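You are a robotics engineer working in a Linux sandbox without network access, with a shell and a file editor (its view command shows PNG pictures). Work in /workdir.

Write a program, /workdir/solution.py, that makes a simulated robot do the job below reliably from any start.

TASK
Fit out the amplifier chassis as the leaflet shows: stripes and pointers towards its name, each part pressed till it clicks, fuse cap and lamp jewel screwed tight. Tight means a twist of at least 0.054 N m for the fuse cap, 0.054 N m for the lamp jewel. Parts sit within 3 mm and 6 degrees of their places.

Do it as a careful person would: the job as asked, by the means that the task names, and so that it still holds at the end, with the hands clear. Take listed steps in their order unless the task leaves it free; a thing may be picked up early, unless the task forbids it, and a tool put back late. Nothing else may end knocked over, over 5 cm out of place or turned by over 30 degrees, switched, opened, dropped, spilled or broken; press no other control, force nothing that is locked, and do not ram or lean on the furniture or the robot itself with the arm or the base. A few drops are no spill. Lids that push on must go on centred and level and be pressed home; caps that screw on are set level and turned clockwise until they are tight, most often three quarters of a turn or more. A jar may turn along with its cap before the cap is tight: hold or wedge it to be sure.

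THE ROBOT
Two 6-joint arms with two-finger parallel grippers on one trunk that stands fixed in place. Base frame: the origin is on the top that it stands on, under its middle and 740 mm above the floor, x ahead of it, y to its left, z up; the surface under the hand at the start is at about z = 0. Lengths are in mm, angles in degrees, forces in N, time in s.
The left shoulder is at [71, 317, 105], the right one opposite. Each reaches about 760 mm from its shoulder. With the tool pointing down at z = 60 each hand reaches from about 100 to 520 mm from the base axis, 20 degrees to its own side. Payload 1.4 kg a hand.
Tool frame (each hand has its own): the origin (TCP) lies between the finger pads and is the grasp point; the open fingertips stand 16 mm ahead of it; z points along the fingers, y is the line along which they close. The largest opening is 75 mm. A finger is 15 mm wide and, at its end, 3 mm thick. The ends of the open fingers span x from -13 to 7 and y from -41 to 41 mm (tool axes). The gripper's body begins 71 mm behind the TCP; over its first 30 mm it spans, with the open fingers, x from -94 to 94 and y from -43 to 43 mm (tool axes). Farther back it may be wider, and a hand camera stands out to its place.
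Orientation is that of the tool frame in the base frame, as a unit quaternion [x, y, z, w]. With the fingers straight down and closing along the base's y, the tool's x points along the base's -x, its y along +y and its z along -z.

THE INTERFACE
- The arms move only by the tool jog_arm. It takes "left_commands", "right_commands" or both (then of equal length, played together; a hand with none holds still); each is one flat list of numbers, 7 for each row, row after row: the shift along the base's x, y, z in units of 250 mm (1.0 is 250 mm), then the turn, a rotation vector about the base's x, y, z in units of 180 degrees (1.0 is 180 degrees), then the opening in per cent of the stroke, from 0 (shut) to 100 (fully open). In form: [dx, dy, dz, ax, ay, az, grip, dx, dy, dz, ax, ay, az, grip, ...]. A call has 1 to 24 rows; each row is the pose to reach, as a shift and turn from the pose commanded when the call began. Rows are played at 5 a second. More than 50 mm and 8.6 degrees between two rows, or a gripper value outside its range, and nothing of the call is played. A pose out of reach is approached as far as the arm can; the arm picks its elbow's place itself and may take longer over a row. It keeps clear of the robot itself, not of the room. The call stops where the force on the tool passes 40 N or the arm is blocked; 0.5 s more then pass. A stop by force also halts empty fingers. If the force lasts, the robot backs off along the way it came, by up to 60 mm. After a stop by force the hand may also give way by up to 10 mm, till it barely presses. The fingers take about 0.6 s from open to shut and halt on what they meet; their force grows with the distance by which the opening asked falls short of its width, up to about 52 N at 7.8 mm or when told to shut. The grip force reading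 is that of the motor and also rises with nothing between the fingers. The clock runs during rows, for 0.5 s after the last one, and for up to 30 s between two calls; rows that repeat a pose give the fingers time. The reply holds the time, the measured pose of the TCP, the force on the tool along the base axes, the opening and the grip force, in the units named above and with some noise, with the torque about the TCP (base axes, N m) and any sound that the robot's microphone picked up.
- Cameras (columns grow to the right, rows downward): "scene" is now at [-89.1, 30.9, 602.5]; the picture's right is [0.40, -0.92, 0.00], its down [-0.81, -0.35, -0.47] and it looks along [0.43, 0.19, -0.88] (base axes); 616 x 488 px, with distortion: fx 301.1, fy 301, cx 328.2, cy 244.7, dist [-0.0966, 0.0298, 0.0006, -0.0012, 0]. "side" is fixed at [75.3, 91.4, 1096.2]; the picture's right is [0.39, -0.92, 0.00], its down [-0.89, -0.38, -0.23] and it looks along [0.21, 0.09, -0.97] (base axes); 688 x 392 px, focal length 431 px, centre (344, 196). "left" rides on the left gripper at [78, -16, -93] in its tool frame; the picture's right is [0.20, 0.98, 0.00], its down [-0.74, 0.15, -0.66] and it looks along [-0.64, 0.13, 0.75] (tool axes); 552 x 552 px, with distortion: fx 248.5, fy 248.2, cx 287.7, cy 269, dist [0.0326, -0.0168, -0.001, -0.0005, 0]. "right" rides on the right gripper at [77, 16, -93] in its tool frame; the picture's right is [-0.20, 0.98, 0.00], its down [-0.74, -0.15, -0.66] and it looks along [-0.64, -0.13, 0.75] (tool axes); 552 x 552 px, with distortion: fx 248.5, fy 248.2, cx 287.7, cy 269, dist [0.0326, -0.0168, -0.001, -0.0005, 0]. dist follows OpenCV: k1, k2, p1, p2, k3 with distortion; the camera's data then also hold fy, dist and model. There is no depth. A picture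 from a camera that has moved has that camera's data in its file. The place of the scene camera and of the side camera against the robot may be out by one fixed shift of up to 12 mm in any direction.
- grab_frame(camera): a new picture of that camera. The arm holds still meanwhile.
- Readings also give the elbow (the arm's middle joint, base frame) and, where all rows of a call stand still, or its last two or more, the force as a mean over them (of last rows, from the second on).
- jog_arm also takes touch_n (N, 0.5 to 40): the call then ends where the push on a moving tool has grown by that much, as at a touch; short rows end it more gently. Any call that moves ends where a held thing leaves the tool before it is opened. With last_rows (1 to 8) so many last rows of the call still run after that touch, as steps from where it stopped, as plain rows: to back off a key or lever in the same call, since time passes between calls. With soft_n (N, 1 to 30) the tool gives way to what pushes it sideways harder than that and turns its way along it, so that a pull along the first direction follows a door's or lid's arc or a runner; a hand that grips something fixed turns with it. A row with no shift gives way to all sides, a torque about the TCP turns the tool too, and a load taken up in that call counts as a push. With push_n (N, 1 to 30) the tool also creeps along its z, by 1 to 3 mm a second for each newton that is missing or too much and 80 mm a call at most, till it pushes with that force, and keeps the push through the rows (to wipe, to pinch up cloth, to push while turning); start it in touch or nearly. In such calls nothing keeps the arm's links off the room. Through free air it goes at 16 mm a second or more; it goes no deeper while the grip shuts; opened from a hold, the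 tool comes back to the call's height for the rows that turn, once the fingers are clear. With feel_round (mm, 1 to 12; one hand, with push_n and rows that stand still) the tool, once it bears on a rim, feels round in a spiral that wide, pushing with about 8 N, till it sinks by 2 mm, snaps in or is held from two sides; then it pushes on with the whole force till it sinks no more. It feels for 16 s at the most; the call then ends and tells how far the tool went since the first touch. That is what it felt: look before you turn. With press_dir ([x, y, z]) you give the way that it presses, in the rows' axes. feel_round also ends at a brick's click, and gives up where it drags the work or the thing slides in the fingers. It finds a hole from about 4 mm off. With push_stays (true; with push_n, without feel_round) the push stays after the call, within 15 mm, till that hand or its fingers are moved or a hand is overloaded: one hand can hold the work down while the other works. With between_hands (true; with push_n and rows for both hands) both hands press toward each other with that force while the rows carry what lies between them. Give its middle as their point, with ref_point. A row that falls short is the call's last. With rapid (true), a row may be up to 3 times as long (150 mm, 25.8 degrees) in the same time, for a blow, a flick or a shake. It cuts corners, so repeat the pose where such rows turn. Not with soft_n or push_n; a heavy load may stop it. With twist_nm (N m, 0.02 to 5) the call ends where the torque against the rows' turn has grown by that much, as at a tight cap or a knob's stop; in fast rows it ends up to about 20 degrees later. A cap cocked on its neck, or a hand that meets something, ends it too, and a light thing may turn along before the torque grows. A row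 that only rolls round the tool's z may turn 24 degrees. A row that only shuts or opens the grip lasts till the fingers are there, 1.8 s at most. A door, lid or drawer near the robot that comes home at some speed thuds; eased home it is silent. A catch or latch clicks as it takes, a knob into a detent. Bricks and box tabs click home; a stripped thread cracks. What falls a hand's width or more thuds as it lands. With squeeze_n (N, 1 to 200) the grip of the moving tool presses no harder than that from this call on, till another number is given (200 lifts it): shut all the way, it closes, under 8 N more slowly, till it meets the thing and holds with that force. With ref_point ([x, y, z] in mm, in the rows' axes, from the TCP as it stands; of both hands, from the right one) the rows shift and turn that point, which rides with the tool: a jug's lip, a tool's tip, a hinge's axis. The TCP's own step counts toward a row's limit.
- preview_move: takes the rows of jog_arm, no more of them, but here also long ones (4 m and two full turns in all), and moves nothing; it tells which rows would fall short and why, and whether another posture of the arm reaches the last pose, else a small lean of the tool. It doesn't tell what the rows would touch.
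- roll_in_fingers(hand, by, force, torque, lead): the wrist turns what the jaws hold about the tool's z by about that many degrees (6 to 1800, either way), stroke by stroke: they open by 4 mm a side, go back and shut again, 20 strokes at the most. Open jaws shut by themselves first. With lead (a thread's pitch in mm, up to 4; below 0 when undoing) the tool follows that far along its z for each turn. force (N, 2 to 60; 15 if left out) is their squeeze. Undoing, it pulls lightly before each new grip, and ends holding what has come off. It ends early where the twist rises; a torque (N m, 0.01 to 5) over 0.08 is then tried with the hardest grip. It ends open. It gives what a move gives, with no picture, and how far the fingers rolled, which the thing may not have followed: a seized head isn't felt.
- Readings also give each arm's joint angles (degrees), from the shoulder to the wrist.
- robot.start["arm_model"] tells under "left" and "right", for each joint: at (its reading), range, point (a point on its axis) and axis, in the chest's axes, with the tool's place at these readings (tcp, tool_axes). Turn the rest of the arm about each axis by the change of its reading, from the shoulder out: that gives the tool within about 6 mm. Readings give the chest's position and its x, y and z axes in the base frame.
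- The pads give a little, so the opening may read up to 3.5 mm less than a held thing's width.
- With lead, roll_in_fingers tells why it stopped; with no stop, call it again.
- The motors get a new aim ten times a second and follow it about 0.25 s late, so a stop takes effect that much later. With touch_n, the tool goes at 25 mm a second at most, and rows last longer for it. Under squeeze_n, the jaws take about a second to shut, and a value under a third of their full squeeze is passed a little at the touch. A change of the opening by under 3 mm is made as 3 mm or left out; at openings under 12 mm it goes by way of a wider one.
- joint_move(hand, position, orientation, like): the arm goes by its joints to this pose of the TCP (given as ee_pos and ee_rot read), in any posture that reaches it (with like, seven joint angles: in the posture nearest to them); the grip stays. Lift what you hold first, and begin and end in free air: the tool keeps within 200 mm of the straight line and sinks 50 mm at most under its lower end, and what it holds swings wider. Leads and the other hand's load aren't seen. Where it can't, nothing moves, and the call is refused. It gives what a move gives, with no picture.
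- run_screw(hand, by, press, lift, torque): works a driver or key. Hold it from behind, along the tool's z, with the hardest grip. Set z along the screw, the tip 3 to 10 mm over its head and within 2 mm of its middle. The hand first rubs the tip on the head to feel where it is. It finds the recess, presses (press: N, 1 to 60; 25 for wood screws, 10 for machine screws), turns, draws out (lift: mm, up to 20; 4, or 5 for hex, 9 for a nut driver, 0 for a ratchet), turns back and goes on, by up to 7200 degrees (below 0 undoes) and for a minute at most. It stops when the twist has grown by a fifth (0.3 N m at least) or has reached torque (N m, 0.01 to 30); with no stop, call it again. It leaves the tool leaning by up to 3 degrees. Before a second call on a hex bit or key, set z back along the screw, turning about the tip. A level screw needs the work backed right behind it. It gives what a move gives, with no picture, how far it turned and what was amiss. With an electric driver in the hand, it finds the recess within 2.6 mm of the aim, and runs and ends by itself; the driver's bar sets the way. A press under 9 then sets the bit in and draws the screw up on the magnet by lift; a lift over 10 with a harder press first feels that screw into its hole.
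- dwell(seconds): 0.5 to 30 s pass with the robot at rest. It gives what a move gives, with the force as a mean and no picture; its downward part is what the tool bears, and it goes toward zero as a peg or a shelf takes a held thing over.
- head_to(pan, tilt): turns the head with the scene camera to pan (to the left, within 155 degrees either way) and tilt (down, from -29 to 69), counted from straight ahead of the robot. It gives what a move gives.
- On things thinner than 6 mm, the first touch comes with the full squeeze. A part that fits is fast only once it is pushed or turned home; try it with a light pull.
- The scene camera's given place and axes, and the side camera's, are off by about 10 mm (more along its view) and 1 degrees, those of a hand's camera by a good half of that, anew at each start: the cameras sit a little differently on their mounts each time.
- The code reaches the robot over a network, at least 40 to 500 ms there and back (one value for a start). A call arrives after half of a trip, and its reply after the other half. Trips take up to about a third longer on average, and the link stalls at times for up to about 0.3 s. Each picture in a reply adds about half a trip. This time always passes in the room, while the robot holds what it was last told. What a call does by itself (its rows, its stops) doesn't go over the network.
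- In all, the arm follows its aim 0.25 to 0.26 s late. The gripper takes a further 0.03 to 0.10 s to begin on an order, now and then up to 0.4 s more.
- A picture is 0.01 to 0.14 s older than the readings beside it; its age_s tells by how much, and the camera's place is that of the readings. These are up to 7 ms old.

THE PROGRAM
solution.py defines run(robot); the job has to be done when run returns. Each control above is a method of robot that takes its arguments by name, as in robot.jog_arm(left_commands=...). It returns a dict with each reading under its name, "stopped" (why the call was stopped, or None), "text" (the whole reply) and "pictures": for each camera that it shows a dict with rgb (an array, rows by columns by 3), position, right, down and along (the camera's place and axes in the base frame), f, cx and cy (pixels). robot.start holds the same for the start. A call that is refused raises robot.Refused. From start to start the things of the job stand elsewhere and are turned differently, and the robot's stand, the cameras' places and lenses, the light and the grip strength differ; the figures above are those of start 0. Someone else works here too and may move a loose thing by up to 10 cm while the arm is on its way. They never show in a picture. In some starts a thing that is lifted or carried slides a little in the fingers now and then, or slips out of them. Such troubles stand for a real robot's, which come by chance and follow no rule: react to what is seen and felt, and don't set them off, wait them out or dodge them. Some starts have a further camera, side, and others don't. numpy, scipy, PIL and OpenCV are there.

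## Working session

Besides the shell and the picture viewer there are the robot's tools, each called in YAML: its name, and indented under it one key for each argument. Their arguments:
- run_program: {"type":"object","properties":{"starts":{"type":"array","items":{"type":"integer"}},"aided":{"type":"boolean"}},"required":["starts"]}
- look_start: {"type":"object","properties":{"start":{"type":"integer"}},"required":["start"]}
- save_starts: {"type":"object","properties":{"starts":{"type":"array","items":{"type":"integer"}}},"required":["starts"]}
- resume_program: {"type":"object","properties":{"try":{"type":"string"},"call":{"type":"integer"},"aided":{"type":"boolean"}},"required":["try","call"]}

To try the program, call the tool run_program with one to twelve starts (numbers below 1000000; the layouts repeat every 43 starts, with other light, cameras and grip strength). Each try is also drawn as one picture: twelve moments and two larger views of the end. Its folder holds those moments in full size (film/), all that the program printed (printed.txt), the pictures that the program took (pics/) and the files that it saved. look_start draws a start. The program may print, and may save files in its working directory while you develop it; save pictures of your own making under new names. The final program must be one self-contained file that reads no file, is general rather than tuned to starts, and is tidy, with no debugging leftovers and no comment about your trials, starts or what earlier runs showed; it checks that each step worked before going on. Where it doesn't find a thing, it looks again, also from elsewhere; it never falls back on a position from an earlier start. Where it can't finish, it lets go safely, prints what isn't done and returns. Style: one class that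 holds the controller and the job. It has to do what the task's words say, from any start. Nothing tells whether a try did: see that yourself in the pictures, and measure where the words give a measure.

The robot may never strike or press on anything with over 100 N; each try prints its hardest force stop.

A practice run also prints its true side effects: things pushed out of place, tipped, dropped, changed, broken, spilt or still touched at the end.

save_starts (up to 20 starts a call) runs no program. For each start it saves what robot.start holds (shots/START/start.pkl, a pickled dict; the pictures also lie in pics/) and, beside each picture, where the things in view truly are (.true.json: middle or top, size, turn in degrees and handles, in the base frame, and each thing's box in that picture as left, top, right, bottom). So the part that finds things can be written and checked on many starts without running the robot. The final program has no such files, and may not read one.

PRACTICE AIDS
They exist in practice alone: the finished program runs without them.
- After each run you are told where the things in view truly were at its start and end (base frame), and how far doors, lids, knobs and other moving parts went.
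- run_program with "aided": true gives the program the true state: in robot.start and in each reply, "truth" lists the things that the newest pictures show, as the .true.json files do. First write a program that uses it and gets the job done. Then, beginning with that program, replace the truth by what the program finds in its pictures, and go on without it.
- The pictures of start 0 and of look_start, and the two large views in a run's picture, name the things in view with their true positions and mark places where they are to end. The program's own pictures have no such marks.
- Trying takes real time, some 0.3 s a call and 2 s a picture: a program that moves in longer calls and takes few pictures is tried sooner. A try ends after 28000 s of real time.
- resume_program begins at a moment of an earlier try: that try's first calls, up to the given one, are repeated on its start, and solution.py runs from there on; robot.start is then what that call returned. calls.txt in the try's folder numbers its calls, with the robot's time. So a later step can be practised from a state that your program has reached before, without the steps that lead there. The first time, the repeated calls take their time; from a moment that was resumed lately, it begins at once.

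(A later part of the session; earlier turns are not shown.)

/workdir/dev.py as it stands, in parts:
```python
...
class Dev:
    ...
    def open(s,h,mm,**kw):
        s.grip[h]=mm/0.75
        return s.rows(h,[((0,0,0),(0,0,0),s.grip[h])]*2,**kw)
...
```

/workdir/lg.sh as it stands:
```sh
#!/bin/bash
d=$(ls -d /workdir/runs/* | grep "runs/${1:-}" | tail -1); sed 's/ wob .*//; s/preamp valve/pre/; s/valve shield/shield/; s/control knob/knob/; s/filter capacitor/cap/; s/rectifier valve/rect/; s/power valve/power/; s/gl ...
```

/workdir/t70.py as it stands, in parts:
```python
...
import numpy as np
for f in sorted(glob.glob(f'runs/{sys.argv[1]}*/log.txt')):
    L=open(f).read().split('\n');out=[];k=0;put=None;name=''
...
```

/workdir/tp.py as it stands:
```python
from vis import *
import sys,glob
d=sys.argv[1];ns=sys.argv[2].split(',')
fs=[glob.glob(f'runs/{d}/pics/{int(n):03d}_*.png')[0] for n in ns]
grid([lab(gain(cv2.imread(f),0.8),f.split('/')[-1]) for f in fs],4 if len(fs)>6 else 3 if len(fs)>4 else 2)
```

View /workdir/runs/076_start3025/film.png

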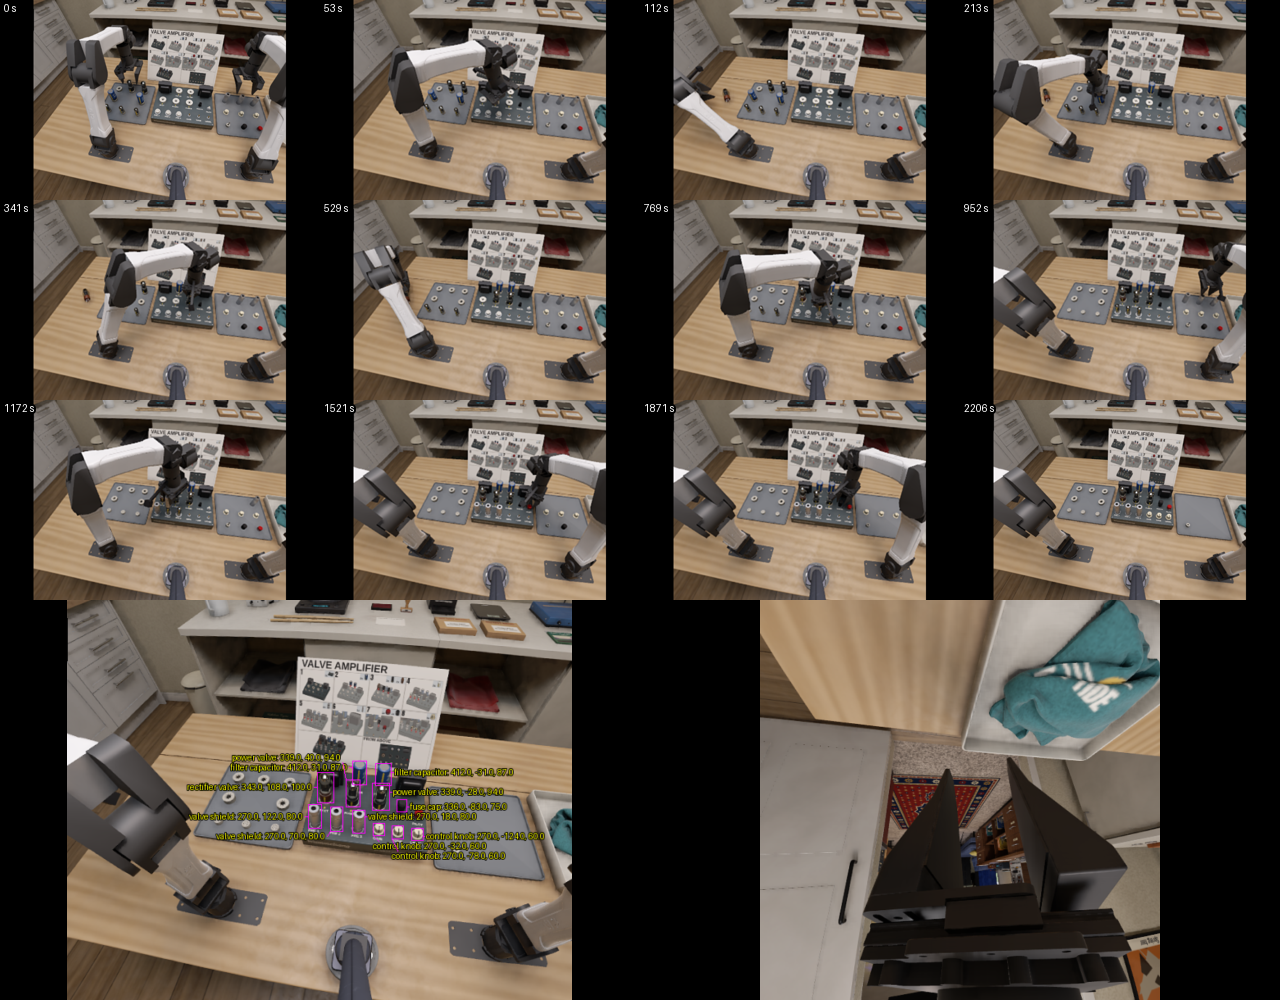

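```bash
cd /workdir; ls runs/076_start3041/film; python3 - <<'EOF'
import cv2,glob,numpy as np
out=[]
for s in (3025,3041):
    fs=sorted(glob.glob(f'runs/076_start{s}/film/*.png'))
    row=[]
    for f in fs[-2:]:
        im=cv2.imread(f);h,w=im.shape[:2];print(f,im.shape)
        row.append(cv2.resize(im[int(h*.3):int(h*.72),int(w*.42):int(w*.88)],(800,580),interpolation=cv2.INTER_CUBIC))
    out.append(np.hstack(row))
cv2.imwrite('v/a.png',np.vstack(out))
EOF
ls runs/076_start3025/pics/*.png | tail -22 | xargs -n1 basename | tr '\n' ' '; echo;  ls runs/076_start3041/pics/*.png | tail -22 | xargs -n1 basename | tr '\n' ' '
```

```text
00_0s.png
01_43s.png
02_106s.png
03_175s.png
04_280s.png
05_440s.png
06_713s.png
07_882s.png
08_1091s.png
09_1341s.png
10_1652s.png
11_2000s.png
runs/076_start3025/film/10_1871s.png (400, 640, 3)
runs/076_start3025/film/11_2206s.png (400, 640, 3)
runs/076_start3041/film/10_1652s.png (400, 640, 3)
runs/076_start3041/film/11_2000s.png (400, 640, 3)
632_right.png 640_right.png 643_right.png 652_right.png 744_right.png 747_right.png 754_right.png 757_right.png 765_right.png 776_right.png 919_right.png 924_right.png 931_right.png 936_right.png 952_right.png 956_right.png 964_right.png 967_right.png 982_right.png 986_right.png 994_right.png 997_right.png 
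523_right.png 529_right.png 532_right.png 541_right.png 632_right.png 636_right.png 643_right.png 646_right.png 656_right.png 796_right.png 799_right.png 806_right.png 809_right.png 815_right.png 831_right.png 834_right.png 842_right.png 845_right.png 860_right.png 864_right.png 872_right.png 876_right.png 
```

View /workdir/v/a.png

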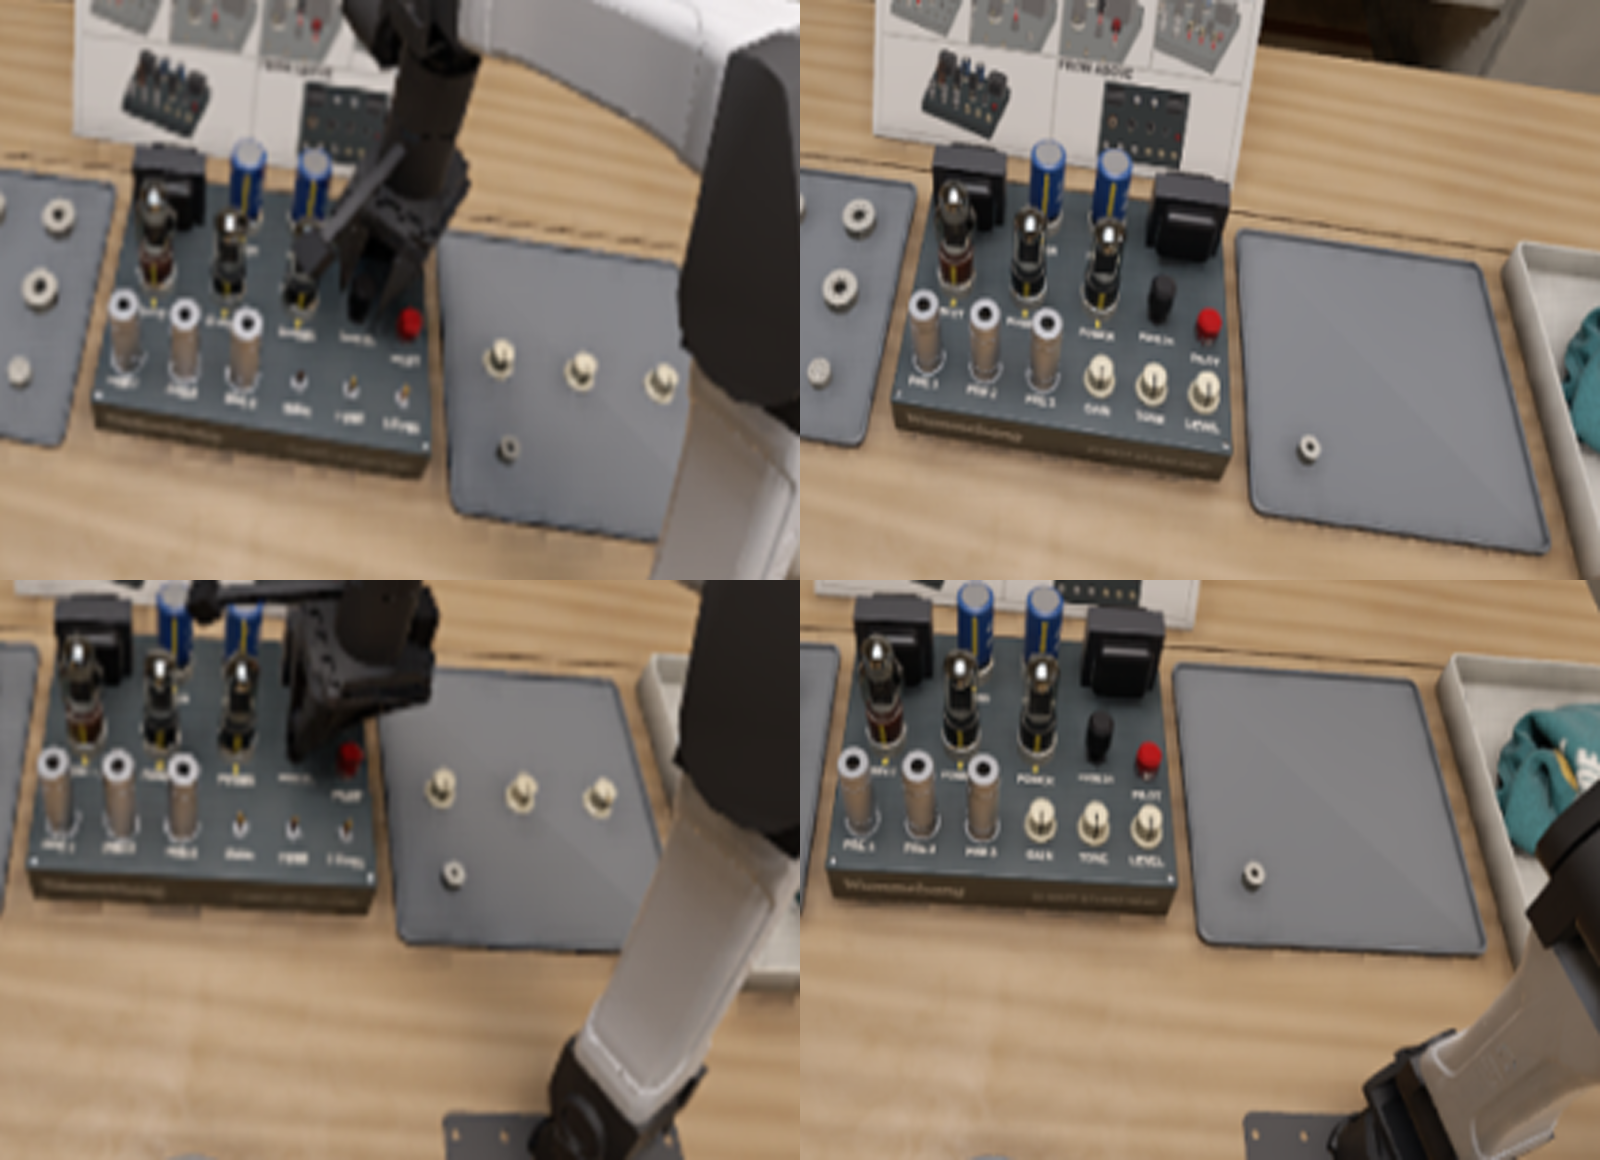

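```bash
cd /workdir; python3 - <<'EOF'
import glob
d='runs/076_start3025'
grabs=[l.split()[:2] for l in open(d+'/calls.txt') if 'grab_frame' in l]
pics=sorted((f.split('/')[-1] for f in glob.glob(d+'/pics/*.png') if int(f.split('/')[-1].split('_')[0])),key=lambda f:int(f.split('_')[0]))
print(' '.join(f"{p.split('_')[0]}{p.split('_')[1][0]}@{float(g[1]):.0f}/{g[0]}" for p,g in zip(pics,grabs)))
EOF
grep -h "lean" runs/0[5-7]*/log.txt | grep -c . ; for f in runs/0[5-7]*/log.txt; do awk -v f=$f '/PICK/{p=$5} /lean/ && /STRAIGHT/{print f,p,$0}' $f; done | sed 's#runs/##; s#/log.txt##' | cut -c1-130 | tail -20
```

```text
001s@0/1 002l@1/2 004r@3/4 010r@13/9 014r@19/12 018r@26/15 022r@31/18 026r@36/21 031l@47/25 035l@54/28 039l@60/31 043l@66/34 047l@72/37 051l@76/40 056l@98/44 062l@106/48 068l@118/52 073l@128/56 078l@138/60 085l@152/66 091l@165/71 109l@200/85 115l@213/90 124l@234/98 128l@240/101 141l@266/113 146l@271/117 150l@281/121 156l@294/126 166l@317/135 170l@324/138 185l@357/152 189l@363/155 194l@376/160 201l@389/166 205l@398/170 221l@434/184 224l@439/187 229l@448/191 237l@466/199 242l@474/203 246l@483/207 251l@493/212 256l@509/216 261l@522/221 264l@527/224 273l@548/232 281l@561/239 287l@577/245 290l@583/248 299l@602/256 305l@618/262 313l@632/269 317l@639/273 321l@646/277 328l@662/283 331l@668/286 338l@687/293 342l@694/296 354l@720/308 358l@726/312 363l@732/316 368l@748/321 372l@758/325 379l@772/331 383l@782/335 397l@813/348 400l@819/351 407l@836/358 410l@842/361 425l@874/375 430l@887/380 439l@906/388 442l@913/391 458r@952/406 463r@965/411 470r@981/418 477r@994/425 484l@1013/431 487l@1019/434 493l@1032/440 496l@1038/443 512r@1081/458 515r@1087/461 524r@1110/470 532r@1123/477 539l@1145/484 542l@1151/487 548l@1164/493 551l@1170/496 567r@1212/511 571r@1221/515 580r@1242/523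 584r@1251/527 600r@1295/543 604r@1301/546 611r@1317/553 615r@1327/557 623r@1342/565 628r@1356/570 632r@1365/574 640r@1382/581 643r@1388/584 652r@1410/593 744r@1616/682 747r@1622/685 754r@1638/692 757r@1644/695 765r@1664/703 776r@1686/713 919r@1993/853 924r@2005/858 931r@2021/865 936r@2034/870 952r@2073/886 956r@2079/889 964r@2098/897 967r@2105/900 982r@2142/915 986r@2151/919 994r@2172/927 997r@2178/930
149
055_start119   250   656s   lean [4.8 -0.8] STRAIGHTENED 4 [4.0 -0.1]
057_start119   251   660s   lean [4.8 -0.8] STRAIGHTENED 5 [3.0 -0.3]
058_start119   258   675s   lean [4.8 -0.8] STRAIGHTENED 12 [0.4 1.0]
```

```bash
cd /workdir; python3 tp.py 076_start3025 338,342,363,379,383,407,539,548
```

```text
(no output)
```

View /workdir/v/a.png

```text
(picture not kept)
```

```bash
cd /workdir; sed -n '296,308p' runs/076_start3025/calls.txt | tr '\n' ';'; echo; for f in runs/0[5-7]*/log.txt; do awk -v f=$f '/PICK/{p=$5} /  lean/{gsub(/[][]/,""); d=sqrt($4*$4+$5*$5); if (d>1.5) print f,p,$4,$5,$6}' $f; done | sed 's#runs/##; s#/log.txt##' | tail -20; W=140 ./lg.sh '074_start1993$' | awk '/PUT \[0 108/{f=1} f&&n++<16'
```

```text
296 693.8 s grab_frame;297 695.9 s jog_arm;298 699.8 s jog_arm;299 701.9 s jog_arm;300 703.9 s jog_arm;301 706.0 s jog_arm;302 708.9 s jog_arm;303 710.4 s jog_arm;304 712.6 s jog_arm;305 714.2 s jog_arm;306 719.0 s jog_arm;307 720.2 s dwell;308 720.4 s grab_frame;
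054_start119 rectifier 1.5 0.5 
055_start119  4.8 -0.8 STRAIGHTENED
057_start119  4.8 -0.8 STRAIGHTENED
058_start119  4.8 -0.8 STRAIGHTENED
 253 575s PUT [0 108 0] yaw 0
 258 590s held rect at [-0.3 109.5 37.3] yaw 0.3 | err [-0.3 1.4 1.3] T 0 tilt 0 foot 36 sup 0.30 0.28 apart 2.2 marks 11
 261 596s held rect at [-1.2 109.1 17.6] yaw -0.1 | err [-0.1 2.1 1.6] T 0 tilt 0 foot 16 sup 0.29 0.26 apart 2.2 marks 9
 263 602s lower [0.4 1.8 10.6] F [-0.7 0.3 3.8]
 263 602s gap [0.4 1.8 10.6] F [-0.7 0.3 3.8]
 264 604s gap [-0.3 0.7 6.1] F [1.5 -0.2 8.9]
 265 606s gap [-0.5 0.4 4.8] F [-0.4 -0.1 15.8]
 266 608s ! heard: snap
 266 608s gap [-1.5 -0.1 -0.6] F [-2.6 1.6 16.4]
 266 608s gap [-1.5 -0.1 -0.6] F [-2.6 1.6 16.4]
 267 611s lean [0 0.8] 
 267 611s press True [0.3 1.1 1.5]
 269 614s === seat 5 pre cpu 51 MB 426
 273 620s m True 0.49 0.34 pre at [-75.9 230.2 -41] yaw 6.7 | err [1.1 0.2 0] T 8 tilt 0 foot -41 known marks 0
 277 627s m True 0.48 0.62 pre at [-76.4 310.3 -41] yaw -12.2 | err [0.6 0.3 0] T -12 tilt 0 foot -41 known marks 2
 281 632s m True 0.51 0.50 pre at [-76.5 390.4 -41] yaw 7.8 | err [0.5 0.4 0] T 9 tilt 0 foot -41 known marks 0
```

```bash
cd /workdir && cmp solution.py final_c.py && echo same && wc -l solution.py && python3 -m py_compile solution.py && echo compiles && grep -nE "truth|open\(|dbg|pickle|imwrite|imread|np\.load|np\.save" solution.py | head; grep -nE "^class |^def |^import |^from " solution.py; ls -d tries/* runs/* 2>/dev/null | tail -20
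```

```text
same
2393 solution.py
compiles
2:import re
3:from itertools import product
4:from types import SimpleNamespace
6:import cv2
7:import numpy as np
8:from PIL import Image, ImageDraw, ImageFont
9:from scipy.linalg import block_diag
10:from scipy.optimize import least_squares
11:from scipy.spatial.transform import Rotation
202:def shift(x, y, z):
210:def turn(axis, degrees):
221:def to_pose(step):
229:def to_step(pose):
233:def small_step(pose):
239:def inverse(pose):
243:def carry(pose, points):
248:def unit(vector):
252:def wrapped(degrees):
256:def heading(vector):
263:def project(view, points):
274:def sample(image, pixels):
283:def gradients(image):
288:def tints(rgb):
305:def in_sight(view, points):
309:def pixel_slopes(view, frame, points):
315:def level_grid(centre, half_x, half_y, pitch):
321:def peak_offset(before, at, after):
326:def search(score, spread, rounds=5, samples=1500):
339:def mark_picture(name, width, height):
361:def edge_candidates(view, pixels, normals, signs, reach):
380:def fit_outline(outlines, spread, reaches=(12, 5, 2.5), mean=None):
426:def spread_along(line, pitch):
433:def turned_points(profile, pitch):
442:def box_points(x0, x1, y0, y1, z0, z1, pitch):
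449:def finger_points(opening):
460:def gripper_points(opening):
471:def tray_outline(eye):
485:def inside_body(profile, points, slack=0.0):
490:def inside_gripper(opening, points, slack=1.5):
498:def body_outline(kind, eye, pitch=1.5):
522:def stripe_line(kind, pitch):
527:def stripe_outline(kind):
535:def facing_stripe(pose, views):
541:def behind_body(kind, points, eye):
547:def map_cells(points):
552:def height_layers(clouds):
564:def clearance(layers, poses, points):
581:def make_shape(profile, rims):
587:def with_fixture(kind, fixture, top):
596:def paint_dabs(kind, paints):
610:def ways_to_hold(kind, styles):
628:def make_kind(name, facts):
651:def make_spot(landmark, local, sunk=0.0, fixture=None, kind=None):
657:def suits(spot, part):
661:def is_seated(part):
665:def is_on_thread(part):
669:def middle(part):
673:def overlap(part, other):
678:def level(kind, pose):
683:def is_upright(pose):
687:def is_standing(kind, pose):
692:def turn_costs(here, there):
698:class AmplifierFitter:
2392:def run(robot):
runs/073_start1000
runs/073_start1040
runs/074_start1988
runs/074_start1993
runs/074_start1994
runs/074_start1996
runs/074_start2005
runs/074_start2006
runs/075_start3001
runs/075_start3005
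runs/075_start3009
runs/075_start3013
runs/075_start3017
runs/075_start3021
runs/076_start3025
runs/076_start3029
runs/076_start3033
runs/076_start3037
runs/076_start3041
runs/076_start3045
```

```bash
cd /workdir && for d in runs/075_* runs/076_*; do echo "== $d"; cat $d/printed.txt | head -12; done; ls runs/076_start3025
```

```text
== runs/075_start3001
a rectifier valve is not where it was
the chassis is fitted out
== runs/075_start3005
the chassis is fitted out
== runs/075_start3009
the chassis is fitted out
== runs/075_start3013
the chassis is fitted out
== runs/075_start3017
the chassis is fitted out
== runs/075_start3021
a rectifier valve did not stay where it was put
the chassis is fitted out
== runs/076_start3025
the left arm was stopped: stopped in row 4 (left hand): the held thing left the tool; the commanded pose is now the measured one
the chassis is fitted out
== runs/076_start3029
the chassis is fitted out
== runs/076_start3033
the chassis is fitted out
== runs/076_start3037
the chassis is fitted out
== runs/076_start3041
the chassis is fitted out
== runs/076_start3045
the chassis is fitted out
calls.txt
film
film.png
pics
printed.txt
solution.py
```

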